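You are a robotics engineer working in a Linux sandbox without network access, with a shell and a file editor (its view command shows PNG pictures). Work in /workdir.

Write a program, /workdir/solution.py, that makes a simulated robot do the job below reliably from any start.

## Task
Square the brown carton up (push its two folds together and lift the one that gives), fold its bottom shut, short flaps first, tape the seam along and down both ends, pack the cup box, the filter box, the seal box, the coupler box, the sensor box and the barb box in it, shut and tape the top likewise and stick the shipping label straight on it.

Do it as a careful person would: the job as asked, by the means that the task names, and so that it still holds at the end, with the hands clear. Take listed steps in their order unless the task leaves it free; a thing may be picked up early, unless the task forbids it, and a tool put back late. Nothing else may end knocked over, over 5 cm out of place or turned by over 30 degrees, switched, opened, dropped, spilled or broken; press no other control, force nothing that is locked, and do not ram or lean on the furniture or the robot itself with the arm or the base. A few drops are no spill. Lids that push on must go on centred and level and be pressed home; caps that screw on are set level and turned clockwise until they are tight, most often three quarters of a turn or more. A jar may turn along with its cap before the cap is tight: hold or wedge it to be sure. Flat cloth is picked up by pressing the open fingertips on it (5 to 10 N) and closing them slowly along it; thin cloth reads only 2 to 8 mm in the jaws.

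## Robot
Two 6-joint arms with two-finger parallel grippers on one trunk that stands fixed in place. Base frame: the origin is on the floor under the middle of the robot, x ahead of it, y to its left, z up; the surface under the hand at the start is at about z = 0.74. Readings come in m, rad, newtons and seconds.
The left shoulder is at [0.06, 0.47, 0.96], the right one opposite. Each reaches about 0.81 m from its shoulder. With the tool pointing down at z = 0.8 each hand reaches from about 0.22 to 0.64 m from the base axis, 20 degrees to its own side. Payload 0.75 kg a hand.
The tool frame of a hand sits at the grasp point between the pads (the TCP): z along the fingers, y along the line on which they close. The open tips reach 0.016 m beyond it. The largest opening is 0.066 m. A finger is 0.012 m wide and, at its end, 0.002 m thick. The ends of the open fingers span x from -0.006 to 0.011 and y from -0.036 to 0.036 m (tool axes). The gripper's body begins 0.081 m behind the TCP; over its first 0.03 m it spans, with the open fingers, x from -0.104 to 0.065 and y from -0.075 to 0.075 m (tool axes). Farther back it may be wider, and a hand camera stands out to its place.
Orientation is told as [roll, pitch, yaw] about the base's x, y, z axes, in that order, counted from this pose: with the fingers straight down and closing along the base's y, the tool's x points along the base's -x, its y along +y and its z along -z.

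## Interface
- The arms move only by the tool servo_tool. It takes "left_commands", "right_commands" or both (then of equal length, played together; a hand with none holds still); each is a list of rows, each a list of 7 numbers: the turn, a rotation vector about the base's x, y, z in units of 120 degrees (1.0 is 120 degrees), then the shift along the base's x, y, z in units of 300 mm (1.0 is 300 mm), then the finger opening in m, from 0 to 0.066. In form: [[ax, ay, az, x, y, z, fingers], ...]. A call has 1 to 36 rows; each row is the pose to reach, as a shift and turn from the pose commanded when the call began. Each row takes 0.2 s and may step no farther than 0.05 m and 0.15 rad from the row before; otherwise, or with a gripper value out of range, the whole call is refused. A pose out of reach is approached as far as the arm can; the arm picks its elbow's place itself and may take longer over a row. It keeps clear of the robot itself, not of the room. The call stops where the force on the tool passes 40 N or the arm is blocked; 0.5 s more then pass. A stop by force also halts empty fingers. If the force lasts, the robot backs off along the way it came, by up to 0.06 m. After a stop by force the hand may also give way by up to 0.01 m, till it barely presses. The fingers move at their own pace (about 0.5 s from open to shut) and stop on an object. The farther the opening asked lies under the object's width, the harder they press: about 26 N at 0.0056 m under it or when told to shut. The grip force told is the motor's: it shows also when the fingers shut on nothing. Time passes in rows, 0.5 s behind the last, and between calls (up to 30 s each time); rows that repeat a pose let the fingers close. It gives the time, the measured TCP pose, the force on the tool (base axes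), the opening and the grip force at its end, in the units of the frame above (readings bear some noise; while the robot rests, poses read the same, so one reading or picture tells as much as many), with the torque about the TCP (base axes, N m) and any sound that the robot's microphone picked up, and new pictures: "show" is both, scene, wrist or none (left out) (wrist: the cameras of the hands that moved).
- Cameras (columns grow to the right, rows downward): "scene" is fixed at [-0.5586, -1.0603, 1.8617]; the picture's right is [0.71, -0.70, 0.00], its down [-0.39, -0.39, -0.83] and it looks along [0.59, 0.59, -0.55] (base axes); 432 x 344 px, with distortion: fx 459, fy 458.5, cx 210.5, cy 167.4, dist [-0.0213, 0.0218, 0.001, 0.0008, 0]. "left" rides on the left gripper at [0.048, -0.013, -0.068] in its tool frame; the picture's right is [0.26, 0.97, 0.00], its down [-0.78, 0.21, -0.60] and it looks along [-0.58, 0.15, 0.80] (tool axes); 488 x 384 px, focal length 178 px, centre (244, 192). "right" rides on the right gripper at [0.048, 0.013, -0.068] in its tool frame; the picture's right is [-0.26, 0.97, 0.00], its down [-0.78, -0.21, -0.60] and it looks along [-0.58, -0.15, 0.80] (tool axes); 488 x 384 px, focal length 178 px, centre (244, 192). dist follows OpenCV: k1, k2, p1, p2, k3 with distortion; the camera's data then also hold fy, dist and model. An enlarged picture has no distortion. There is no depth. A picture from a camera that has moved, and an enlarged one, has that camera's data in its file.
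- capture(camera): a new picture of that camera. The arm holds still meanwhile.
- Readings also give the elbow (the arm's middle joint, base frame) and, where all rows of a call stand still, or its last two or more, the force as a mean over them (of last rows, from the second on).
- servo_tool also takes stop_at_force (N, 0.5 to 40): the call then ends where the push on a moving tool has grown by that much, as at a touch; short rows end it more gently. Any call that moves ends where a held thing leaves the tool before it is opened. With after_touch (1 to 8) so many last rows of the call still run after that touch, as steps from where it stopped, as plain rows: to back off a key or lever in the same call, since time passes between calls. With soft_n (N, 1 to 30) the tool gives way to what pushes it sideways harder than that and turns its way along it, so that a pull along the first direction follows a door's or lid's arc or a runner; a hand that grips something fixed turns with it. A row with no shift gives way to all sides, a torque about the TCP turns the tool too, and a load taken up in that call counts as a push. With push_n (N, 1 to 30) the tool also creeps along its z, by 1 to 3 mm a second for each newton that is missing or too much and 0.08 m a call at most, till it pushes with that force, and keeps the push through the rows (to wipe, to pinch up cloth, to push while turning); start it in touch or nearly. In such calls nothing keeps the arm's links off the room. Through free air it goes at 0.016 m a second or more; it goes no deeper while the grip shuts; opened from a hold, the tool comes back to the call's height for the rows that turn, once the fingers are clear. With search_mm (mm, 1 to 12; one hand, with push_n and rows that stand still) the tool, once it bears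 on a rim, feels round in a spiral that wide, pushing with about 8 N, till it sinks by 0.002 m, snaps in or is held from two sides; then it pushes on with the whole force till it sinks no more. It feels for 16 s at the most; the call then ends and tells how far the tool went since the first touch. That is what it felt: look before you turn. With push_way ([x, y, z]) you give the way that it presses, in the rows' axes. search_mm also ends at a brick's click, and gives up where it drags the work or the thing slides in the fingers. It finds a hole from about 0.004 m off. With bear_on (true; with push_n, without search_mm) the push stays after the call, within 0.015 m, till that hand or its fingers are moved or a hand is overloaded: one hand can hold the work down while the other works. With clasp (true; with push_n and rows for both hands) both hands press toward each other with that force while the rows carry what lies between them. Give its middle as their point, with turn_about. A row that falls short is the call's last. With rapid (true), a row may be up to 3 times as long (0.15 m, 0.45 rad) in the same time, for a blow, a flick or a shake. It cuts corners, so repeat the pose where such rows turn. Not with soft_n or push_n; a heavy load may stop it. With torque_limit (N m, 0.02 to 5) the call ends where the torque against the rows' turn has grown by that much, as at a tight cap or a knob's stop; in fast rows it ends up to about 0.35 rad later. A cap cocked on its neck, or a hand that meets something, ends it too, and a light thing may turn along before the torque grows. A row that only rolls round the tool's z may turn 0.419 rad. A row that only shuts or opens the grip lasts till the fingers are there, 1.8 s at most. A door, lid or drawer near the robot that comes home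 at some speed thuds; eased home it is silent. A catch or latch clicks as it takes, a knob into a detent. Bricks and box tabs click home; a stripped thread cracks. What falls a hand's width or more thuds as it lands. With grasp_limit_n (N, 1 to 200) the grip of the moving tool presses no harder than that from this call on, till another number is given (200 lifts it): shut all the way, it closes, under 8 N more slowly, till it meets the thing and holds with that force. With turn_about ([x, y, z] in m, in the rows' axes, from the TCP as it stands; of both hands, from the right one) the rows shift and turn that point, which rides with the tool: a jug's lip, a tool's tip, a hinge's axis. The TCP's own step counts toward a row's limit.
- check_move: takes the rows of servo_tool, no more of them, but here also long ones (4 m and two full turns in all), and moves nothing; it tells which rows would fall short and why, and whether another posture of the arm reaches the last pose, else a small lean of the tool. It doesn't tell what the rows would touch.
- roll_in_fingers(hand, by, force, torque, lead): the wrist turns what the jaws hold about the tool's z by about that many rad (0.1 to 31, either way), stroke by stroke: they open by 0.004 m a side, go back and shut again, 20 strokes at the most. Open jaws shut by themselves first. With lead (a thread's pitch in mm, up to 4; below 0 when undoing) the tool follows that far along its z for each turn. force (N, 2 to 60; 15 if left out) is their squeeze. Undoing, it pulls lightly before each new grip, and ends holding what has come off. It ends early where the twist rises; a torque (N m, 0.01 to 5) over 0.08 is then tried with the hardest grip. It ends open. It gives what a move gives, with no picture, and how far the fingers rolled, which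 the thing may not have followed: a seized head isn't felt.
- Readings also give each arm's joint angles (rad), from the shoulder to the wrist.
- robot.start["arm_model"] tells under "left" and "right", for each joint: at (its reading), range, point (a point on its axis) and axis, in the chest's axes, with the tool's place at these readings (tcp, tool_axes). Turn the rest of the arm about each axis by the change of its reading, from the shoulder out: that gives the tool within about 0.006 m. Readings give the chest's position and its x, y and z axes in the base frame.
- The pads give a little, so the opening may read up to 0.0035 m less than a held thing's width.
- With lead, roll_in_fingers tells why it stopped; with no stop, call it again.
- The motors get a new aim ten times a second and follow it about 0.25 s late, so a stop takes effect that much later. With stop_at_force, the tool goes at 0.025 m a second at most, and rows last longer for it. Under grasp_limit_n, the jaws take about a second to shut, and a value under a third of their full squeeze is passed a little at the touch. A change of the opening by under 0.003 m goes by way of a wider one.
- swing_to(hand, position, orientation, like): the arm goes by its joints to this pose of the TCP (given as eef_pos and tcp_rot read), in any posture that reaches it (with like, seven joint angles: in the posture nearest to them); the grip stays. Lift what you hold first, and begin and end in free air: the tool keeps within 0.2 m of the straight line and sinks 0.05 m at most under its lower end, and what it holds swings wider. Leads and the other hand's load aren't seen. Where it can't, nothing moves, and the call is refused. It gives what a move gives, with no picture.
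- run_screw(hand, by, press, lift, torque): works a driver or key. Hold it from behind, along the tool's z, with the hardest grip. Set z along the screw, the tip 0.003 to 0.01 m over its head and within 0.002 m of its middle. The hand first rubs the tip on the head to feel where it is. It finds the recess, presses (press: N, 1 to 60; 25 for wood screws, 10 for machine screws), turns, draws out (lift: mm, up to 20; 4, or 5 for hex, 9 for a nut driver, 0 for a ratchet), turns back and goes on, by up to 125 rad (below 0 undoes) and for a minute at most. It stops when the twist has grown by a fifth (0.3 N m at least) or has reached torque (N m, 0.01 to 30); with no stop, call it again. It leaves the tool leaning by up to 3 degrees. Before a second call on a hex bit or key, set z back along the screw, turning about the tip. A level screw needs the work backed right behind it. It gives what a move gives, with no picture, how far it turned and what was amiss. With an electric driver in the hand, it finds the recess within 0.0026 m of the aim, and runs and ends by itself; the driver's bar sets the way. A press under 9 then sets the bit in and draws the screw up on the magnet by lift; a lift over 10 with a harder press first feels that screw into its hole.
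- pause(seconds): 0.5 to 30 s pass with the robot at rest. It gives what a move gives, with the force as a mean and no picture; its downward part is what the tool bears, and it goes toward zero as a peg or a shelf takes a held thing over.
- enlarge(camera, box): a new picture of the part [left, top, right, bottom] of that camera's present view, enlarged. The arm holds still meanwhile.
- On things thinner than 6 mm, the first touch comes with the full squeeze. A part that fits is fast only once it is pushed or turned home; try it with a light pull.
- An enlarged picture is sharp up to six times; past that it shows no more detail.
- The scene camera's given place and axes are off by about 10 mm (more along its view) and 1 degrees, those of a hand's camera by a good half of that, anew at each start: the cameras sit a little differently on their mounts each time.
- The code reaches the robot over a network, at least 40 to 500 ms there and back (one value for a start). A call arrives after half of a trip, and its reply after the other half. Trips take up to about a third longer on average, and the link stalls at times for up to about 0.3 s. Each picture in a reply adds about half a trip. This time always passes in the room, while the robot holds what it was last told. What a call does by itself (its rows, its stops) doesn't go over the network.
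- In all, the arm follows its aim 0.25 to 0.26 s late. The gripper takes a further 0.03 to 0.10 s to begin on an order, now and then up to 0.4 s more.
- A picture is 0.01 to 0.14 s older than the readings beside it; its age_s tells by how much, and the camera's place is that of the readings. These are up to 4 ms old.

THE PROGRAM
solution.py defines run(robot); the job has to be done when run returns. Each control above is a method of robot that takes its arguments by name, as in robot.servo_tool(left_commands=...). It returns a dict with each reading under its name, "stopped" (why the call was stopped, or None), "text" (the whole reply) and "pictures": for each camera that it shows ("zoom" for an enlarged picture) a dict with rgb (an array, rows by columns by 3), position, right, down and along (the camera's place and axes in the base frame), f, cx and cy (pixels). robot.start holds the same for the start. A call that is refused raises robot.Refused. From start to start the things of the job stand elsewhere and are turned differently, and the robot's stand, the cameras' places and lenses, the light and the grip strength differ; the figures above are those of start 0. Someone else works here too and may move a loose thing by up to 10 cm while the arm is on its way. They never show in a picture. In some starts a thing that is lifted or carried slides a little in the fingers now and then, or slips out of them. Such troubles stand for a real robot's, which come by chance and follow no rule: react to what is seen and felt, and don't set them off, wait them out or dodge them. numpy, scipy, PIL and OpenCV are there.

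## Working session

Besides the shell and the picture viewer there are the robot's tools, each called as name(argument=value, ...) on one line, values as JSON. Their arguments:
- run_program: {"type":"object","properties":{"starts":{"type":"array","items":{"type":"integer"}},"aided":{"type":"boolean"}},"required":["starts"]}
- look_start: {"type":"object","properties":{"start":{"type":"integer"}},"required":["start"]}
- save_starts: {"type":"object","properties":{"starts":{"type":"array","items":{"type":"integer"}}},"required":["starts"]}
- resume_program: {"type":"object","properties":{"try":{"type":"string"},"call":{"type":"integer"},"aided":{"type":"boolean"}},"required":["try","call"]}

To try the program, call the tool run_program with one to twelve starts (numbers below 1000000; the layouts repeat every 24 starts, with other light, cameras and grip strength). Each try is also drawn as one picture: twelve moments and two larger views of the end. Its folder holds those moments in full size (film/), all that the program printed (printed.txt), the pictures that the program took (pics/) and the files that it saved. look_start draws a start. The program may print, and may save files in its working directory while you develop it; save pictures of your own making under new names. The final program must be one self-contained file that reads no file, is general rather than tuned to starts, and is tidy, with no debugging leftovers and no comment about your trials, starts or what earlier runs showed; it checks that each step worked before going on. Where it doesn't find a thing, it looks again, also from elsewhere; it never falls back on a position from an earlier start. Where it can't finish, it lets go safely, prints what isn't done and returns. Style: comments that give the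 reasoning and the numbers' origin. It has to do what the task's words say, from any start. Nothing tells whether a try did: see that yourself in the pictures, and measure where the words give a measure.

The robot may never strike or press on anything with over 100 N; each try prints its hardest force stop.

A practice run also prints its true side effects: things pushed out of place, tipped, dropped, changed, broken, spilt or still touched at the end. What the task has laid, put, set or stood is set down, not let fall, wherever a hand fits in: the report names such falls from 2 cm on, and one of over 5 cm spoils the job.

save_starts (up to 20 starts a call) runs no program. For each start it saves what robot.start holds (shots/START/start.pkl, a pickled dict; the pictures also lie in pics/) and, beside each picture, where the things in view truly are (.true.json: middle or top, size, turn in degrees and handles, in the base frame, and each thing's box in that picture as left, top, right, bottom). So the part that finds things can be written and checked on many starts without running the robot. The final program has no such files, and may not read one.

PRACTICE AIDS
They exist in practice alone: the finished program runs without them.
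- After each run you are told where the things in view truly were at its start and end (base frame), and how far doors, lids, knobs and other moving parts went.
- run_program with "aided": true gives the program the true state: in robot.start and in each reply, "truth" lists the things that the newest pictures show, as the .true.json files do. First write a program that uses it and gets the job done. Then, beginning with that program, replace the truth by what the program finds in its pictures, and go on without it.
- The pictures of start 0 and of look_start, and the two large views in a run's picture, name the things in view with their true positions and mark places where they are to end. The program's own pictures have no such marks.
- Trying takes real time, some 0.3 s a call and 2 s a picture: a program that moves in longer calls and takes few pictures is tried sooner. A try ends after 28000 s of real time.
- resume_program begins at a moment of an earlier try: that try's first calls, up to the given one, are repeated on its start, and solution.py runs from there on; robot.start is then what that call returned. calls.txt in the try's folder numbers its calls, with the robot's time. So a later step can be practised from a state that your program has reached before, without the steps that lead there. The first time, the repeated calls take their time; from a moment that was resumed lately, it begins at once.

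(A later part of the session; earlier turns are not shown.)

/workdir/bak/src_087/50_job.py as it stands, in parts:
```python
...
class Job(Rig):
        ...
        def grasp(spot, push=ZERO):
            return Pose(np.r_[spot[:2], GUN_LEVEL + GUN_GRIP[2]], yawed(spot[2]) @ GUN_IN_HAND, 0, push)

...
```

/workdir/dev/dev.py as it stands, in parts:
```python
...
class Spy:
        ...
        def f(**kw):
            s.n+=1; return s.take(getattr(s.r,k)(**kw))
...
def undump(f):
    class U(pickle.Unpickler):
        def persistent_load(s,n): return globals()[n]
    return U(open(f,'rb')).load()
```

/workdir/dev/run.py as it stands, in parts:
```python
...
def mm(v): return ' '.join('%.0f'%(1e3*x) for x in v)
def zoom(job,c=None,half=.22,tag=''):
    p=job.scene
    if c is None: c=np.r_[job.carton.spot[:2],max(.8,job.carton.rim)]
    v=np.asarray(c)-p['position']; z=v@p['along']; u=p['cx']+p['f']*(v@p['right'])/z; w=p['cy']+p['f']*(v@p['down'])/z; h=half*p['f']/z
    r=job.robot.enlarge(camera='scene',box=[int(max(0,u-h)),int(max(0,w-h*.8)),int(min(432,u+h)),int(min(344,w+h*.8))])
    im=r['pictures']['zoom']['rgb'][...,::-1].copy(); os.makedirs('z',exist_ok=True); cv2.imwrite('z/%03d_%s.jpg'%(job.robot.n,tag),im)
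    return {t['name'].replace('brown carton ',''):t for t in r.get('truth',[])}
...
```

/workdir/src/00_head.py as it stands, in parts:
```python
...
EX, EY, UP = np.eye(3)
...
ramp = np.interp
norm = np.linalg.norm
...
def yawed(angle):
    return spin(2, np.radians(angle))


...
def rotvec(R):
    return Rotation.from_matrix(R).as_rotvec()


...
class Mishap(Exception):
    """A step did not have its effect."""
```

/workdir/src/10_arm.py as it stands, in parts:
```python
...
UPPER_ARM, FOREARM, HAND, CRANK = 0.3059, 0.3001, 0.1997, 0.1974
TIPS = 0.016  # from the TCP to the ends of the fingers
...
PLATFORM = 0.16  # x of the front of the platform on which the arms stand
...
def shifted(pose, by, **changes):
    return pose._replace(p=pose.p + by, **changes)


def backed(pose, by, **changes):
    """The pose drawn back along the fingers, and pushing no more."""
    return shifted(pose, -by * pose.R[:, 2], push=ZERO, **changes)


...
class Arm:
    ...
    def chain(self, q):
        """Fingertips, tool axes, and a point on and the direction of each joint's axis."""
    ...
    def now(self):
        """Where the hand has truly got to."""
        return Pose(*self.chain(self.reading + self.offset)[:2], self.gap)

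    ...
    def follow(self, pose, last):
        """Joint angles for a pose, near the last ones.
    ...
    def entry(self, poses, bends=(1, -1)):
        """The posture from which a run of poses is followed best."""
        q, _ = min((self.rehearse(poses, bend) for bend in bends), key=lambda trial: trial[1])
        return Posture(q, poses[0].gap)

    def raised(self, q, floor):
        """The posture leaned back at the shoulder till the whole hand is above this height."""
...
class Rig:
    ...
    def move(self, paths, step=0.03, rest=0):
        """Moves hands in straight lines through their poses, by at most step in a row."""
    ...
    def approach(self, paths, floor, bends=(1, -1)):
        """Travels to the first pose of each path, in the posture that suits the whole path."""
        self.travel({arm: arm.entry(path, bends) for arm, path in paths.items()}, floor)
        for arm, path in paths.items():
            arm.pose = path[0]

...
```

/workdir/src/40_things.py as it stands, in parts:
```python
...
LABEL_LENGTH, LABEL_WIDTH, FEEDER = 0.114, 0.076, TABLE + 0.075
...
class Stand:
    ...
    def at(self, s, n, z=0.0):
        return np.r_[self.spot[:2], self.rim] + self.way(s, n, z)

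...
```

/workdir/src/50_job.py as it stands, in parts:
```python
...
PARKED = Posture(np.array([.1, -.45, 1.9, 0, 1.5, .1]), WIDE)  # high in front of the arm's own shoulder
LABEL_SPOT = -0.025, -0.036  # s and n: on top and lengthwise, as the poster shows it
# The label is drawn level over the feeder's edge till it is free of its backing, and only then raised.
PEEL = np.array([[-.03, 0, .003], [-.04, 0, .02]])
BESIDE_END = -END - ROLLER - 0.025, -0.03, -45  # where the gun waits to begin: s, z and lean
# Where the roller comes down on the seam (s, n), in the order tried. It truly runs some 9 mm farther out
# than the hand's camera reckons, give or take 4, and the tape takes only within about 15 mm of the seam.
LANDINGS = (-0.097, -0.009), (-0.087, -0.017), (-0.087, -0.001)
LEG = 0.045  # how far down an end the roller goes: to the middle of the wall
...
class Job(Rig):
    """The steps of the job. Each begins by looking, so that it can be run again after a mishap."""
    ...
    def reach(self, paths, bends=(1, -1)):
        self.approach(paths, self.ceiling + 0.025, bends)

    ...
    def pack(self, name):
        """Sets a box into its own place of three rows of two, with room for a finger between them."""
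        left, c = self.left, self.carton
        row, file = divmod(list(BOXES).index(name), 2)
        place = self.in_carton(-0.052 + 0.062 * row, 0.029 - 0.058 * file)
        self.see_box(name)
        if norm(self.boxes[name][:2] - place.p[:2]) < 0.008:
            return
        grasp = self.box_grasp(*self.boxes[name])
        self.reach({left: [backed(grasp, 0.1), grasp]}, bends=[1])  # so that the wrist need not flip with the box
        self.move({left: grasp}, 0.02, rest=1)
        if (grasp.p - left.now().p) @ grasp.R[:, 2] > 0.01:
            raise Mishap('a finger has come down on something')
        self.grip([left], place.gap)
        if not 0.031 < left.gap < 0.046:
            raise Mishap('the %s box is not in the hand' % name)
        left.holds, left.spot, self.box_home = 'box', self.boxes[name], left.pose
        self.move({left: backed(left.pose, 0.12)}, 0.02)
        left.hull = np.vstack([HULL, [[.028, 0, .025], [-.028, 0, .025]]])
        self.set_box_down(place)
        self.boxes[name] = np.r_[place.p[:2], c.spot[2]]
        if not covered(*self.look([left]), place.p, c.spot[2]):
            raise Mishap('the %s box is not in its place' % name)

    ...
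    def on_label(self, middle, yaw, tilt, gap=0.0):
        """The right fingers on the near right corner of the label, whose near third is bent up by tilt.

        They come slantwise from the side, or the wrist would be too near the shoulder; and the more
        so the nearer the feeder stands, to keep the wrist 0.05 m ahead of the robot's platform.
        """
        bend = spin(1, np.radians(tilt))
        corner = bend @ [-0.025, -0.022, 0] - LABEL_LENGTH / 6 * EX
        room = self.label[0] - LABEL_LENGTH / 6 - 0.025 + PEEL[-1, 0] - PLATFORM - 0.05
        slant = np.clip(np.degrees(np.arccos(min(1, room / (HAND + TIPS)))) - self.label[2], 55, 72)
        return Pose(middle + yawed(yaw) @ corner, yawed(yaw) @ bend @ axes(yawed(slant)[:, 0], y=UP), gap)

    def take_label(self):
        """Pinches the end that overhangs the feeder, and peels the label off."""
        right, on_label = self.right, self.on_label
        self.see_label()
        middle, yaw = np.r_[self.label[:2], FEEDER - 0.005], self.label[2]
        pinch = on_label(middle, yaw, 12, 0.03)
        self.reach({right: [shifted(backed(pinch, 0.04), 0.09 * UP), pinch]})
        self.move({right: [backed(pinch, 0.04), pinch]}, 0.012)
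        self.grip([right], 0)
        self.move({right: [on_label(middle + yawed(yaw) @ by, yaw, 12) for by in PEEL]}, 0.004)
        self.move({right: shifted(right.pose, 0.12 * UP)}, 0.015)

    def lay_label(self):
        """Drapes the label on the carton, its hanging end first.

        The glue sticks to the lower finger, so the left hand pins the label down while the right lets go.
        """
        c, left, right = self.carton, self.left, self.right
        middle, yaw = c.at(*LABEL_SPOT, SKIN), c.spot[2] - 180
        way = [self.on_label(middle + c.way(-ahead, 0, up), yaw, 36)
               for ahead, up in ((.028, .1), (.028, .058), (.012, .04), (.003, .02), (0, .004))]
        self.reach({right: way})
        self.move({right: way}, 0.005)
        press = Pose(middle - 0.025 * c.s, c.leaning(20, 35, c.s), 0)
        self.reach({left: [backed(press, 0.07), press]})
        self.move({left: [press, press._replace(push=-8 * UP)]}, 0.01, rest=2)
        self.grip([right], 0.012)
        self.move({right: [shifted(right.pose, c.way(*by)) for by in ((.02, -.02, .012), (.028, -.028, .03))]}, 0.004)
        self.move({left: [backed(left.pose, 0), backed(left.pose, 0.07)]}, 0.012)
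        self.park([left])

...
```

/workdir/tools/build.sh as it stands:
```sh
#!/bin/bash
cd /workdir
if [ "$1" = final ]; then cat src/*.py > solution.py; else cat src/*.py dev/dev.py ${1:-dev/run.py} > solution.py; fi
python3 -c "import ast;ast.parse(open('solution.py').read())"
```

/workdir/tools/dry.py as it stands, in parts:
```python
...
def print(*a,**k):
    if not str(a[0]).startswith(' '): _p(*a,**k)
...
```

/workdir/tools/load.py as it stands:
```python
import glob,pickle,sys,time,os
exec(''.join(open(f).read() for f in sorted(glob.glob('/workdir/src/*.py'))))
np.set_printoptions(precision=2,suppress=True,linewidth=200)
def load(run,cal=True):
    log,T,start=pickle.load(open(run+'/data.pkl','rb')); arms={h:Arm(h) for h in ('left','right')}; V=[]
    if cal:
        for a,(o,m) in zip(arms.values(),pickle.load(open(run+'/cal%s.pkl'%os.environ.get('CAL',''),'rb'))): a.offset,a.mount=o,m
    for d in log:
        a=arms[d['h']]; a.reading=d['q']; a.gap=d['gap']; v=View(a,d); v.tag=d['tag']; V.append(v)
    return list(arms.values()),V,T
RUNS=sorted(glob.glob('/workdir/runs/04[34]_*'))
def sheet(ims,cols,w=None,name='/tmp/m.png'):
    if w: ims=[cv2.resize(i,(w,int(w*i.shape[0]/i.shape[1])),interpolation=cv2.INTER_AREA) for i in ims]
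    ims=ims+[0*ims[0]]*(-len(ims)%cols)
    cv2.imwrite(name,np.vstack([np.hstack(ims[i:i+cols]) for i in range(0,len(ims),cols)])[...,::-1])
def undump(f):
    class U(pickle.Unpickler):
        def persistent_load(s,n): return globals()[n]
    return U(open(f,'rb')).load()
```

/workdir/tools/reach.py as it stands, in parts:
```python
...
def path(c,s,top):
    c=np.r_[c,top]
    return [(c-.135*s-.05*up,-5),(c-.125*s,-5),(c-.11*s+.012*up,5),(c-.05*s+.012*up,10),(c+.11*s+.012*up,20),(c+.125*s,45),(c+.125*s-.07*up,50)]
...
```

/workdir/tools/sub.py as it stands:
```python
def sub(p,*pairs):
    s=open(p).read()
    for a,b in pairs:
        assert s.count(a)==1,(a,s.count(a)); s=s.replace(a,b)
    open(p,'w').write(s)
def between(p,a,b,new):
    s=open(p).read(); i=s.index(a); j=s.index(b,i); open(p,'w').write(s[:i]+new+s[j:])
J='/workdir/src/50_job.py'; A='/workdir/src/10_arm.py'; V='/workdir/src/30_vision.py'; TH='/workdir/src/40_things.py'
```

View /tmp/m.png

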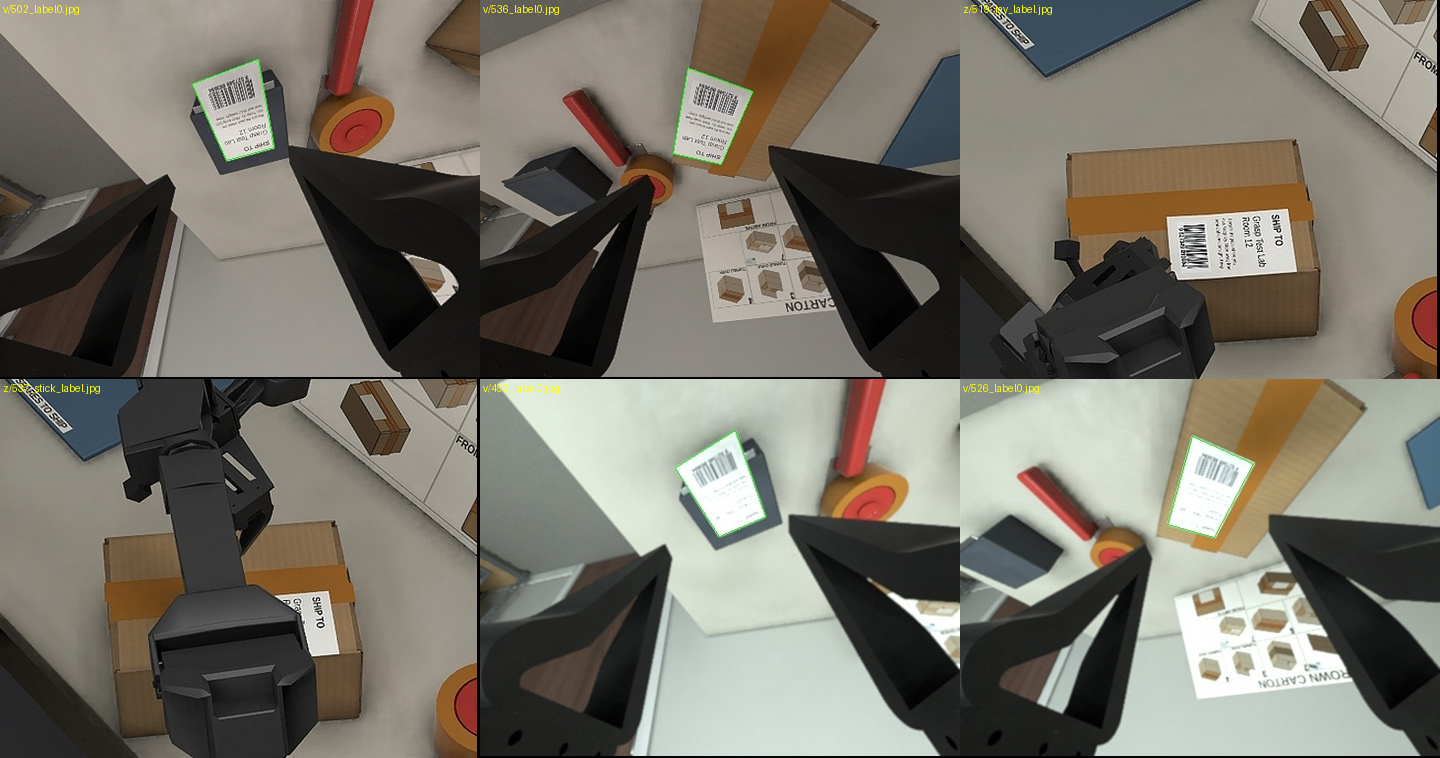

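```bash
cd /workdir; cat >> dev/run.py <<'EOF'
def lab(job):
    n=job.right.now(); T=zoom(job,n.p,.11,'lab'); t=T.get('shipping label'); e=n.p-job.right.chain(job.right.posture.q)[0]
    return ' err %s gap %.1f'%(mm(e),1e3*n.gap)+(' in hand %s y%.0f t%.0f at %s'%(mm((t['centre']-n.p)@n.R),t['yaw'],t['tilt'],mm(t['centre'])) if t else '')
EOF
cat > dev/cfg.py <<'EOF'
plan='rest(16)'
fine=('take_label','lay_label'); chunk=5; probe='lab(job)'; stop='lay_label'
EOF
tools/build.sh
```

```text
(no output)
```

resume_program(try="097_start55", call=496, aided=true)

```text
start 55: the program ran to its end; ended at 1233 s after 75 calls; force stops 1, the hardest at 54 N; side effects: none; picture: runs/099_start55/film.png
truly, at the start (base frame, m): cup box middle [0.495, 0.463, 0.765], turned -90.0 degrees; filter box middle [0.49, 0.367, 0.765], turned -97.0 degrees; seal box middle [0.575, 0.459, 0.765], turned -95.0 degrees; coupler box middle [0.57, 0.363, 0.765], turned -88.0 degrees; sensor box middle [0.655, 0.454, 0.765], turned -89.0 degrees; barb box middle [0.649, 0.359, 0.765], turned -96.0 degrees; shipping label middle [0.428, -0.396, 0.815], turned -88.0 degrees; brown carton back bottom flap middle [0.384, -0.03, 0.751], turned to 0.0 degrees (shut 90.0, open 0.0); brown carton front bottom flap middle [0.391, 0.13, 0.742], turned to 0.0 degrees (shut 90.0, open 0.0); brown carton back wall middle [0.473, -0.034, 0.751], turned to 178.0 degrees (shut 90.0, open 0.0); brown carton left bottom flap middle [0.397, 0.16, 0.748], turned to 0.0 degrees (shut 90.0, open 0.0); brown carton left wall middle [0.481, 0.156, 0.748], turned to 2.0 degrees (shut 90.0, open 0.0); brown carton back top flap middle [0.561, -0.038, 0.751], turned to 0.0 degrees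 (shut 90.0, open 0.0); red tape gun middle [0.462, -0.221, 0.769], turned -5.0 degrees; brown carton front top flap middle [0.569, 0.122, 0.742], turned to 0.0 degrees (shut 90.0, open 0.0); brown carton left top flap middle [0.566, 0.152, 0.748], turned to 0.0 degrees (shut 90.0, open 0.0)
truly, at the end (base frame, m): brown carton middle [0.429, 0.071, 0.79], turned -35.0 degrees; shipping label middle [0.385, -0.041, 0.84], turned -123.0 degrees; brown carton back top flap middle [0.362, -0.033, 0.838], turned to 89.9 degrees (shut 90.0, open 0.0); brown carton back wall middle [0.339, -0.066, 0.79], turned to 91.6 degrees (shut 90.0, open 0.0); brown carton left top flap middle [0.326, 0.044, 0.834], turned to 89.8 degrees (shut 90.0, open 0.0); brown carton front top flap middle [0.406, 0.037, 0.838], turned to 90.0 degrees (shut 90.0, open 0.0); brown carton left wall middle [0.292, 0.066, 0.79], turned to 88.4 degrees (shut 90.0, open 0.0); brown carton right top flap middle [0.442, -0.039, 0.834], turned to 89.8 degrees (shut 90.0, open 0.0); brown carton right wall middle [0.476, -0.062, 0.79], turned to 88.4 degrees (shut 90.0, open 0.0); red tape gun middle [0.472, -0.236, 0.769], turned -4.0 degrees; label feeder middle [0.454, -0.395, 0.777], turned -88.0 degrees; parts board middle [0.564, 0.411, 0.744], turned -93.0 degrees
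truly, parts that move: brown carton back bottom flap turns from 90 (shut) to 0 (open) degrees: 0 at the start, -3.3 to 90.3 on the way, 90 at the end; brown carton front bottom flap turns from 90 (shut) to 0 (open) degrees: 0 at the start, -0.3 to 90.3 on the way, 90 at the end; brown carton back wall turns from 90 (shut) to 0 (open) degrees: 178 at the start, 45 to 178 on the way, 91.6 at the end; brown carton left bottom flap turns from 90 (shut) to 0 (open) degrees: 0 at the start, -3.9 to 93 on the way, 89.7 at the end; brown carton left wall turns from 90 (shut) to 0 (open) degrees: 2 at the start, 2 to 135 on the way, 88.4 at the end; brown carton back top flap turns from 90 (shut) to 0 (open) degrees: 0 at the start, -82.5 to 90.3 on the way, 89.9 at the end; brown carton front top flap turns from 90 (shut) to 0 (open) degrees: 0 at the start, -89.7 to 90.3 on the way, 90 at the end; brown carton left top flap turns from 90 (shut) to 0 (open) degrees: 0 at the start, -71.4 to 95.4 on the way, 89.8 at the end
```

```bash
cd /workdir; cat runs/$(ls runs | tail -1)/out.txt; ls runs/$(ls runs | tail -1)/z | wc -l
```

```text
resumed 496 dt -0.5 dq 0.002
    [504] take_label:873 err 0 -0 0 gap 29.9 in hand -116 -18 50 y-88 t0 at 428 -396 815
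    [506] take_label:873 err -0 -0 -0 gap 29.9 in hand -109 -49 44 y-88 t0 at 428 -396 815
    [508] take_label:873 err 1 -0 1 gap 29.9 in hand -32 -82 83 y-88 t0 at 428 -396 815
    [510] take_label:874 err -0 -0 0 gap 29.9 in hand -24 -26 77 y-88 t0 at 428 -396 815
    [512] take_label:874 err -0 -1 -1 gap 29.9 in hand -17 8 53 y-88 t0 at 428 -396 815
    [514] take_label:874 err -2 -1 -2 gap 29.9 in hand -19 9 34 y-88 t0 at 428 -396 815
    [516] take_label:875 err 1 -2 4 gap 1.1 in hand -17 4 34 y-88 t0 at 428 -396 817
    [518] take_label:876 err 7 -2 4 gap 0.0 in hand -16 4 35 y-88 t0 at 415 -396 819
    [520] take_label:876 err 1 -1 -1 gap 0.0 in hand -15 3 34 y-87 t5 at 393 -395 821
    [522] take_label:876 err 1 -1 0 gap 0.0 in hand -16 -3 35 y-87 t12 at 387 -395 826
    [524] take_label:877 err 1 -1 -1 gap 0.0 in hand -16 -18 33 y-85 t30 at 382 -397 877
    [526] take_label:877 err -0 0 -1 gap 0.0 in hand -17 -18 33 y-85 t29 at 382 -397 930
[527] 1188s take_label C 429 70 790 y-35 t90 b[shut] t[shut] sq
    [529] lay_label:888 err 0 -1 -1 gap 0.0 in hand -19 -18 36 y-78 t51 at 402 -345 859
    [531] lay_label:888 err 0 0 -0 gap 0.0 in hand -23 -18 36 y-90 t59 at 447 -283 851
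    [533] lay_label:888 err -3 0 0 gap 0.0 in hand -26 -16 36 y-99 t59 at 455 -245 853
    [536] lay_label:888 err -1 -0 -1 gap 0.0 in hand -27 -11 34 y-118 t49 at 396 -54 919
    [538] lay_label:889 err 0 -1 0 gap 0.0 in hand -27 -11 34 y-118 t49 at 397 -54 901
    [540] lay_label:889 err 0 1 -0 gap 0.0 in hand -26 -8 35 y-120 t46 at 400 -52 880
    [542] lay_label:889 err -1 1 -0 gap 0.0 in hand -25 5 36 y-123 t34 at 392 -47 872
    [544] lay_label:889 err 0 0 -0 gap 0.0 in hand -22 15 34 y-123 t21 at 388 -44 862
    [546] lay_label:889 err 1 0 -1 gap 0.0 in hand -20 23 32 y-123 t3 at 388 -44 854
    [548] lay_label:891 err 1 0 -0 gap 0.0 in hand -19 22 33 y-123 t4 at 388 -43 854
    [550] lay_label:891 err 1 1 -0 gap 0.0 in hand -20 22 33 y-123 t4 at 388 -43 854
    [552] lay_label:892 err 1 1 -0 gap 0.0 in hand -20 22 33 y-123 t4 at 388 -43 854
    [554] lay_label:892 err 1 1 0 gap 0.0 in hand -20 22 32 y-123 t6 at 388 -43 854
    [556] lay_label:893 err 1 2 1 gap 12.3 in hand -22 18 33 y-123 t6 at 387 -42 851
    [558] lay_label:894 err 2 1 -2 gap 12.3 in hand -25 20 50 y-123 t6 at 387 -42 850
    [560] lay_label:894 err 2 -0 -0 gap 12.3 in hand -33 9 69 y-123 t6 at 385 -41 843
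    [562] lay_label:894 err 1 0 -1 gap 12.3 in hand -39 4 80 y-123 t6 at 385 -41 843
    [564] lay_label:895 err 1 1 1 gap 12.3 in hand -42 0 82 y-123 t0 at 385 -41 840
    [566] lay_label:896 err 1 0 0 gap 12.3 in hand -41 0 82 y-123 t0 at 385 -41 840
    [568] lay_label:896 err 1 -0 -0 gap 12.3 in hand -41 1 82 y-123 t0 at 385 -41 840
    [570] lay_label:896 err 0 0 -0 gap 12.3 in hand -41 1 82 y-123 t0 at 385 -41 840
[571] 1232s lay_label C 429 71 790 y-35 t90 label 385 -41 840 y-123 t0 [0.84, 0.841]
real 109s
35
```

```bash
cd /workdir; cat > /tmp/e.py <<'EOF'
exec(open('tools/sub.py').read())
sub(J,("LABEL_SPOT = -0.025, -0.036  # s and n: on top and lengthwise, as the poster shows it",
"LABEL_SPOT = 0.0, -0.033  # s and n: lengthwise on one flap, as the poster shows it, and 12 mm from the edge"),
("0.09 * UP), pinch]})","0.09 * UP), pinch]}, bends=[-1])  # as laying it needs"),
("""        self.reach({right: way})
        self.move({right: way}, 0.005)""","""        self.approach({right: way}, self.ceiling + LABEL_LENGTH, bends=[-1])  # so that it brushes nothing
        self.move({right: way}, 0.005)"""))
EOF
python3 /tmp/e.py; cat > /tmp/t.py <<'EOF'
import os,glob
src=''.join(open('src/'+f).read() for f in sorted(os.listdir('src')) if f.endswith('.py'))
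exec(src); exec(open('dev/dev.py').read())
for r in sorted(glob.glob('runs/09[37]_start*')):
    n=os.path.basename(r); f=max(glob.glob('states/%s_*.pkl'%n),key=lambda f:int(f.split('_')[-1][:-4]))
    job=Job.__new__(Job); S=undump(f); job.__dict__.update(S[0]); c=job.carton; a=job.right; s=n[9:]
    m=np.r_[job.label[:2],FEEDER-.005]; yaw=job.label[2]; pinch=job.on_label(m,yaw,12,.03)
    way=[shifted(backed(pinch,.04),.09*UP),backed(pinch,.04),pinch]+[job.on_label(m+yawed(yaw)@by,yaw,12) for by in PEEL]; way+=[shifted(way[-1],.12*UP)]
    q=a.entry([way[0],pinch],[-1]).q; E=[]; Q=[]
    for p in way: q=a.follow(p,q); E.append(np.degrees(norm(rotvec(a.chain(q)[1]@p.R.T)))); Q.append(q)
    g=a.entry([job.on_label(c.at(*LABEL_SPOT,.1),c.spot[2]-180,36)],[-1]).q
    W=[a.chain(a.raised(x,.846+.114)) for x in np.linspace(q,g,7)]
    print(s,np.round(E,1).max(),np.min(Q,0).round(2)[3:],np.max(Q,0).round(2)[2:],'tips z %.3f-%.3f x<%.2f upy %.2f'%(min(w[0][2] for w in W),max(w[0][2] for w in W),max(w[0][0] for w in W),min(w[1][2,1] for w in W)))
EOF
python3 /tmp/t.py
```

```text
1 0.7 [-1.34 -1.57  1.54] [ 2.76 -1.14 -1.36  2.06] tips z 1.019-1.053 x<0.49 upy 0.77
10 0.4 [-1.85 -1.56  1.69] [ 2.58 -1.67 -1.44  2.16] tips z 1.010-1.066 x<0.53 upy 0.78
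15 0.2 [-1.79 -1.62  2.28] [ 1.81 -1.72 -1.53  2.53] tips z 1.010-1.095 x<0.61 upy 0.78
16 0.4 [-1.81 -1.54  1.71] [ 2.57 -1.64 -1.45  2.18] tips z 1.010-1.067 x<0.53 upy 0.78
17 0.2 [-2.01 -1.7   1.95] [ 2.25 -1.91 -1.54  2.28] tips z 1.010-1.084 x<0.57 upy 0.78
18 0.3 [-2.03 -1.68  1.78] [ 2.49 -1.9  -1.49  2.17] tips z 1.014-1.060 x<0.51 upy 0.78
21 0.2 [-2.   -1.75  2.11] [ 2.01 -1.92 -1.6   2.39] tips z 1.010-1.100 x<0.58 upy 0.78
22 0.2 [-1.85 -1.68  2.3 ] [ 1.76 -1.78 -1.58  2.54] tips z 1.010-1.101 x<0.60 upy 0.78
23 0.2 [-1.76 -1.57  2.2 ] [ 1.92 -1.67 -1.49  2.47] tips z 1.010-1.088 x<0.61 upy 0.78
3 0.3 [-1.92 -1.6   1.75] [ 2.51 -1.77 -1.45  2.18] tips z 1.009-1.072 x<0.54 upy 0.78
5 4.2 [-2.04 -1.8   2.32] [ 1.68 -1.97 -1.74  2.53] tips z 1.010-1.120 x<0.62 upy 0.78
8 0.2 [-2.04 -1.73  2.  ] [ 2.18 -1.94 -1.57  2.31] tips z 1.010-1.093 x<0.55 upy 0.78
48 0.5 [-1.53 -1.46  1.68] [ 2.6  -1.34 -1.4   2.16] tips z 1.009-1.057 x<0.54 upy 0.78
50 0.2 [-1.93 -1.76  2.3 ] [ 1.73 -1.87 -1.64  2.53] tips z 1.010-1.112 x<0.60 upy 0.78
52 0.2 [-1.81 -1.61  2.16] [ 1.99 -1.72 -1.52  2.45] tips z 1.010-1.090 x<0.60 upy 0.78
54 0.2 [-2.1  -1.74  1.91] [ 2.29 -1.99 -1.54  2.24] tips z 1.010-1.088 x<0.56 upy 0.78
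55 0.4 [-1.71 -1.49  1.68] [ 2.6  -1.52 -1.45  2.18] tips z 1.011-1.055 x<0.52 upy 0.78
57 0.3 [-1.68 -1.49  1.92] [ 2.32 -1.54 -1.44  2.29] tips z 1.009-1.069 x<0.55 upy 0.78
59 0.5 [-1.67 -1.51  1.57] [ 2.71 -1.47 -1.47  2.11] tips z 1.024-1.054 x<0.49 upy 0.78
60 0.3 [-1.95 -1.65  1.83] [ 2.43 -1.82 -1.51  2.21] tips z 1.019-1.060 x<0.53 upy 0.78
61 0.3 [-1.74 -1.51  1.81] [ 2.46 -1.58 -1.45  2.24] tips z 1.011-1.055 x<0.56 upy 0.79
62 0.7 [-1.   -1.6   1.59] [ 2.75 -0.78 -1.21  2.01] tips z 1.010-1.051 x<0.50 upy 0.78
67 0.2 [-2.   -1.74  2.12] [ 2.   -1.92 -1.6   2.39] tips z 1.010-1.100 x<0.57 upy 0.78
68 0.3 [-2.01 -1.66  1.78] [ 2.48 -1.87 -1.48  2.17] tips z 1.013-1.064 x<0.52 upy 0.78
```

```bash
cd /workdir; cat > /tmp/e.py <<'EOF'
exec(open('tools/sub.py').read())
sub(J,("0.09 * UP), pinch]}, bends=[-1])  # as laying it needs","0.09 * UP), pinch]})"),
("""        self.approach({right: way}, self.ceiling + LABEL_LENGTH, bends=[-1])  # so that it brushes nothing
""","""        # It is carried high and with no flip of the wrist, so that it brushes nothing.
        self.approach({right: way}, self.ceiling + LABEL_LENGTH, bends=[np.sign(right.posture.q[4])])
"""))
EOF
python3 /tmp/e.py; sed -i 's/a.entry(\[way\[0\],pinch\],\[-1\])/a.entry([way[0],pinch])/; s/180,36)\],\[-1\])/180,36)],[np.sign(q[4])])/; s/^    print(s,/    print(s,g.round(2)[3:],/' /tmp/t.py; python3 /tmp/t.py | cut -c1-150
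```

```text
1 [ 1.11 -0.83  1.46] 0.7 [-1.34 -1.57  1.54] [ 2.76 -1.14 -1.36  2.06] tips z 1.019-1.053 x<0.49 upy 0.77
10 [-1.77  0.85 -1.91] 0.3 [ 1.29  1.44 -1.45] [ 2.58  1.46  1.56 -0.98] tips z 0.962-1.019 x<0.42 upy -0.09
15 [-1.81  0.79 -1.91] 0.2 [ 1.34  1.53 -0.86] [ 1.81  1.42  1.62 -0.61] tips z 0.960-1.020 x<0.49 upy -0.13
16 [-1.76  0.84 -1.92] 0.3 [ 1.33  1.45 -1.43] [ 2.57  1.5   1.54 -0.96] tips z 0.962-1.021 x<0.42 upy -0.11
17 [-1.81  0.81 -1.9 ] 0.1 [ 1.13  1.54 -1.19] [ 2.25  1.23  1.7  -0.86] tips z 0.960-1.013 x<0.45 upy -0.02
18 [-2.19  0.81 -1.57] 0.2 [ 1.11  1.49 -1.36] [ 2.48  1.24  1.68 -0.97] tips z 0.961-1.023 x<0.45 upy -0.05
21 [-1.77  0.85 -1.91] 0.1 [ 1.13  1.61 -1.03] [ 2.01  1.21  1.75 -0.75] tips z 0.959-1.014 x<0.44 upy 0.00
22 [-1.8   0.81 -1.9 ] 0.1 [ 1.29  1.58 -0.84] [ 1.76  1.36  1.68 -0.59] tips z 0.960-1.018 x<0.48 upy -0.10
23 [-1.8   0.83 -1.89] 0.2 [ 1.38  1.49 -0.93] [ 1.92  1.46  1.58 -0.66] tips z 0.959-1.021 x<0.47 upy -0.10
3 [-1.75  0.86 -1.91] 0.2 [ 1.22  1.45 -1.39] [ 2.51  1.37  1.6  -0.96] tips z 0.961-1.016 x<0.43 upy -0.04
5 [-1.8   0.83 -1.89] 0.1 [ 1.1   1.74 -0.82] [ 1.62  1.16  1.87 -0.59] tips z 0.959-1.014 x<0.49 upy 0.00
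8 [-1.76  0.79 -1.98] 0.1 [ 1.1   1.57 -1.14] [ 2.18  1.2   1.73 -0.83] tips z 0.960-1.012 x<0.44 upy -0.01
48 [-1.73  0.88 -1.92] 0.4 [ 1.6   1.4  -1.46] [ 2.6   1.79  1.46 -0.97] tips z 0.959-1.031 x<0.41 upy -0.16
50 [-1.77  0.85 -1.9 ] 0.1 [ 1.21  1.64 -0.84] [ 1.72  1.27  1.76 -0.61] tips z 0.960-1.016 x<0.47 upy -0.03
52 [-1.79  0.8  -1.93] 0.2 [ 1.33  1.52 -0.98] [ 1.99  1.41  1.61 -0.69] tips z 0.960-1.019 x<0.48 upy -0.11
54 [-1.76  0.85 -1.91] 0.1 [ 1.04  1.54 -1.23] [ 2.29  1.15  1.74 -0.9 ] tips z 0.961-1.010 x<0.44 upy 0.04
55 [-1.83  0.79 -1.89] 0.3 [ 1.43  1.45 -1.46] [ 2.6   1.61  1.49 -0.96] tips z 0.961-1.026 x<0.42 upy -0.18
57 [-1.77  0.82 -1.93] 0.2 [ 1.46  1.44 -1.21] [ 2.32  1.59  1.49 -0.84] tips z 0.960-1.024 x<0.42 upy -0.13
59 [-2.16  0.8  -1.61] 0.5 [ 1.46  1.47 -1.57] [ 2.71  1.66  1.51 -1.03] tips z 0.960-1.033 x<0.43 upy -0.23
60 [-2.28  0.81 -1.51] 0.2 [ 1.19  1.51 -1.31] [ 2.43  1.31  1.65 -0.93] tips z 0.962-1.026 x<0.46 upy -0.08
61 [-1.91  0.73 -1.86] 0.2 [ 1.4   1.45 -1.33] [ 2.46  1.55  1.51 -0.9 ] tips z 0.960-1.023 x<0.45 upy -0.18
62 [ 1.37 -0.86  1.24] 0.7 [-1.   -1.6   1.59] [ 2.75 -0.78 -1.21  2.01] tips z 1.010-1.051 x<0.50 upy 0.78
67 [-1.77  0.85 -1.91] 0.1 [ 1.14  1.6  -1.02] [ 2.    1.22  1.74 -0.75] tips z 0.959-1.014 x<0.45 upy 0.00
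68 [-2.01  0.82 -1.7 ] 0.2 [ 1.13  1.48 -1.36] [ 2.48  1.26  1.66 -0.97] tips z 0.960-1.017 x<0.44 upy -0.03
```

```bash
cd /workdir; cat > /tmp/e.py <<'EOF'
exec(open('tools/sub.py').read())
sub(J,("""        self.reach({right: [shifted(backed(pinch, 0.04), 0.09 * UP), pinch]})
""","""        # With the wrist bent this way, the hand stays level all the way to the carton.
        self.reach({right: [shifted(backed(pinch, 0.04), 0.09 * UP), pinch]}, bends=[-1])
"""),
("""        # It is carried high and with no flip of the wrist, so that it brushes nothing.
        self.approach({right: way}, self.ceiling + LABEL_LENGTH, bends=[np.sign(right.posture.q[4])])
""","""        self.approach({right: way}, self.ceiling + 0.07, bends=[-1])  # so high that it brushes nothing
"""),
("""        They come slantwise from the side, or the wrist would be too near the shoulder; and the more
        so the nearer the feeder stands, to keep the wrist 0.05 m ahead of the robot's platform.
""","""        They come slantwise, or the wrist would be too near the shoulder: no more than it can bend,
        and enough to keep it 0.05 m ahead of the robot's platform.
"""),
("""        room = self.label[0] - LABEL_LENGTH / 6 - 0.025 + PEEL[-1, 0] - PLATFORM - 0.05
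        slant = np.clip(np.degrees(np.arccos(min(1, room / (HAND + TIPS)))) - self.label[2], 55, 72)
""","""        x, _, fed = self.label
        room = x - LABEL_LENGTH / 6 - 0.025 + PEEL[-1, 0] - PLATFORM - 0.05
        slant = np.clip(np.degrees(np.arccos(min(1, room / (HAND + TIPS)))) - fed, ramp(fed, [5, 25], [55, 43]), 72)
"""))
EOF
python3 /tmp/e.py; sed -i 's/a.entry(\[way\[0\],pinch\])/a.entry([way[0],pinch],[-1])/' /tmp/t.py; python3 /tmp/t.py | cut -c1-150 | sort -k7 | tail -9; cat tools/dry.py | head -70
```

```text
67 [ 1.61 -0.92  1.03] 0.2 [-1.91 -1.64  2.04] [ 2.12 -1.81 -1.51  2.35] tips z 0.999-1.110 x<0.59 upy 0.78
3 [ 1.37 -0.86  1.24] 0.3 [-1.92 -1.6   1.75] [ 2.51 -1.77 -1.45  2.18] tips z 1.009-1.072 x<0.54 upy 0.78
60 [ 0.84 -0.81  1.65] 0.3 [-1.95 -1.65  1.83] [ 2.43 -1.82 -1.51  2.21] tips z 1.019-1.060 x<0.53 upy 0.78
21 [ 1.48 -0.88  1.14] 0.2 [-1.96 -1.7   2.08] [ 2.07 -1.88 -1.56  2.37] tips z 1.004-1.103 x<0.59 upy 0.78
17 [ 1.35 -0.81  1.22] 0.2 [-2.   -1.69  1.94] [ 2.27 -1.89 -1.53  2.28] tips z 1.008-1.084 x<0.57 upy 0.78
5 [ 1.49 -0.86  1.13] 0.2 [-2.   -1.8   2.29] [ 1.7  -1.93 -1.67  2.52] tips z 1.003-1.131 x<0.63 upy 0.78
68 [ 1.11 -0.82  1.46] 0.3 [-2.01 -1.66  1.78] [ 2.48 -1.87 -1.48  2.17] tips z 1.013-1.064 x<0.52 upy 0.78
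18 [ 0.93 -0.81  1.59] 0.3 [-2.03 -1.68  1.78] [ 2.49 -1.9  -1.49  2.17] tips z 1.014-1.060 x<0.51 upy 0.78
54 [ 1.5  -0.89  1.13] 0.2 [-2.05 -1.7   1.88] [ 2.34 -1.94 -1.51  2.22] tips z 1.004-1.090 x<0.57 upy 0.78
import os;os.environ['OMP_NUM_THREADS']=os.environ['OPENBLAS_NUM_THREADS']='1'
exec(open('/workdir/tools/load.py').read())
import inspect
LAY=pickle.load(open('/workdir/lay.pkl','rb'))
for r in sorted(glob.glob('/workdir/runs/*/data.pkl')):
    k=int(r.split('start')[1].split('/')[0])
    if k<24 and r[14:17] in('043','044'): LAY[k]={**pickle.load(open(r,'rb'))[1],**LAY[k]}
EDGE=pickle.load(open('/workdir/edges.pkl','rb')) if os.path.exists('/workdir/edges.pkl') else {}
for f in glob.glob('/workdir/states/lay*.pk'):
    k=int(f[19:-3]); T,EDGE[k]=pickle.load(open(f,'rb')); LAY[k]={**LAY[k],**T}
def grid(xs,ys,zs): return np.array(list(itertools.product(xs,ys,zs)),float)
BODY=np.vstack([grid([-.015,0,.015],np.linspace(-.075,.075,7),[-.097,-.127]),grid([-.025,.025],[-.035,.035],[-.15,-.18,-.216]),
  [[x,y,z] for x,z in((-.1045,-.112),(-.0665,-.13),(-.115,-.135),(-.04,-.15)) for y in(-.021,.021)],grid([.044,.068],[-.027,.027],[-.083,-.107])])
def cloud(arm,P):
    p,R,pts,_=arm.chain(P.q); g=max(P.gap,.021 if arm.load[0] else 0)/2
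    fin=np.array([[x,k*(g+w*t),-.097*t] for t in(0,.2,.4,.6,.8) for k in(1,-1) for w in(0,.042) for x in(-.006-.016*t,.008+.01*t)])
    L=[fin,BODY.copy()]; L[1][:42,1]*=max(.052,g+.042)/.075
    if arm.load[0]:
        G=np.vstack([np.c_[.0565*RING[::4]+GUN_ROLL[:2],np.full(9,z)] for z in(-.025,.025)]+[[[-.3,.034,0],[-.25,.034,0]]]); L.append(arm.point+G@GUN_IN_HAND.T)
    c=p+np.vstack(L)@R.T
    fore=np.linspace(pts[2],pts[3],9)
    return np.vstack([c,fore]),np.r_[np.zeros(len(c)),np.full(9,.033)]
def box(c,r,centre,size,yaw):
    d=abs((c-centre)@(yawed(yaw) if np.isscalar(yaw) else yaw))-np.array(size)/2
    d=norm(np.maximum(d,0),axis=1)+np.minimum(d.max(1),0)-r
    return d.min(),part(d.argmin(),len(d))
def part(i,n): return 'fing' if i<40 else 'rail' if i<82 else 'body' if i<94 else 'mount' if i<102 else 'cam' if i<110 else 'fore' if i>=n-9 else 'gun'
class Dry(Job):
    def __init__(s,k):
        class Rb: Refused=KeyError; start=pickle.load(open('/workdir/shots/%d/start.pkl'%k,'rb'))
        super().__init__(Rb); s.T=T=LAY[k]; s.rep={}; s.rows=0; s.pics=0; s.gone=set()
        s.E=EDGE.get(k,(min(.35,max(.2,T['brown carton']['centre'][0]-.16)),0))
    def anchor(s,arm):
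        if s.edge is not None: s.flag(s.where()[0],arm.name[0]+' SWING',-abs(arm.posture.q-arm.reading)[3]*.0573)
        arm.command=arm.aim(arm.posture,0.0); arm.reading=arm.posture.q
    def survey(s):
        T=s.T
        for a in s.arms: a.adopt(Posture(CALIBRATION[-1],WIDE)); s.anchor(a)
        s.edge=s.E; t=T['brown carton']; s.carton=Stand(*t['centre'][:2],t['yaw']+180,TABLE)
        t=T['red tape gun']; s.gun=np.r_[(np.array(t['handles'][0])+.052*yawed(t['yaw'])[:,0])[:2],t['yaw']]
        t=T['shipping label']; s.label=np.r_[t['centre'][:2],t['yaw']+90]
        for n in BOXES: t=T.get(n+' box',T['parts board']); s.boxes[n]=np.r_[t['centre'][:2],t['yaw']]
    def seek(s,name,arms,target,vantages,colour,shape,guess,*a,**k):
        s.view(arms,target,vantages[0]); return np.array(guess,float)
    def look(s,arms): s.pics+=len(arms); return []
    def feel_table(s): pass
    def see_seat(s): pass
    def pack(s,name): s.gone.add(name); super().pack(name)
    def check(s,ok,what): pass
    def where(s):
        f=sys._getframe(); names=[]
        while f: names.append((f.f_code.co_name,f.f_lineno,f.f_code.co_filename)); f=f.f_back
        tr=any(n[0]=='travel' for n in names); s.gl=any(n[0]=='glide' for n in names)
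        own=[n for n in names if n[2]=='<string>' and n[0] in Job.__dict__ and n[0] not in('reach','seek','view','both','park')] or [('end',0)]
        return own[-1][0]+('.'+own[0][0] if len(own)>1 else '')+(':%d'%(own[0][1]-OFF))+('T' if tr else ''),tr
    def flag(s,w,k,v,txt=''):
        d=s.rep.setdefault(w,{})
        if k not in d or v<d[k][0]: d[k]=v,txt
    def move(s,paths,*a,**k):
        w,_=s.where()
        for arm in paths:
            def fol(pose,last,arm=arm):
                q=Arm.follow(arm,pose,last); p,R=arm.chain(q)[:2]
                e=norm(p+R@arm.point-pose.p-pose.R@arm.point); an=np.degrees(norm(rotvec(R@pose.R.T)))
                if e>.002: s.flag(w,arm.name[0]+' IKmm',-e)
                if an>3: s.flag(w,arm.name[0]+' IKdeg',-an/1e3,'q%s'%''.join(str(i) for i in range(6) if q[i]<LOWEST[i]+.02 or q[i]>HIGHEST[i]-.02))
                if abs(q[4])<.15: s.flag(w,arm.name[0]+' STRAIGHT',-abs(np.sin(q[3]))/10,'dq4 %.2f'%abs(q-last)[3])
                if abs(q-last).max()>.5: s.flag(w,arm.name[0]+' jump',-abs(q-last).max()*.0573)
                return q
            arm.follow=fol
```

```bash
cd /workdir; cat > /tmp/e.py <<'EOF'
exec(open('tools/sub.py').read())
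sub(J,("ramp(fed, [5, 25], [55, 43])","ramp(fed, [0, 20], [55, 43])"),
("""        if (grasp.p - left.now().p) @ grasp.R[:, 2] > 0.01:
            raise Mishap('a finger has come down on something')
""","""        short = (grasp.p - left.now().p) @ grasp.R[:, 2]
        if short > 0.009:  # a fingertip has come down on something, and would jam on it in closing
            self.move({left: backed(grasp, short + 0.003)}, rest=1)
"""),
("""# Where the roller comes down on the seam (s, n), in the order tried. It truly runs some 9 mm farther out
# than the hand's camera reckons, give or take 4, and the tape takes only within about 15 mm of the seam.
""","""# Where the roller comes down on the seam (s, n), in the order tried. The hand's camera can hardly tell how
# far out the gun hangs: 9 mm are allowed for that, then more or less, as tape takes only near the seam.
"""))
EOF
python3 /tmp/e.py; : > dev/cfg.py; tools/build.sh; cp -r src bak/src_100
```

```text
(no output)
```

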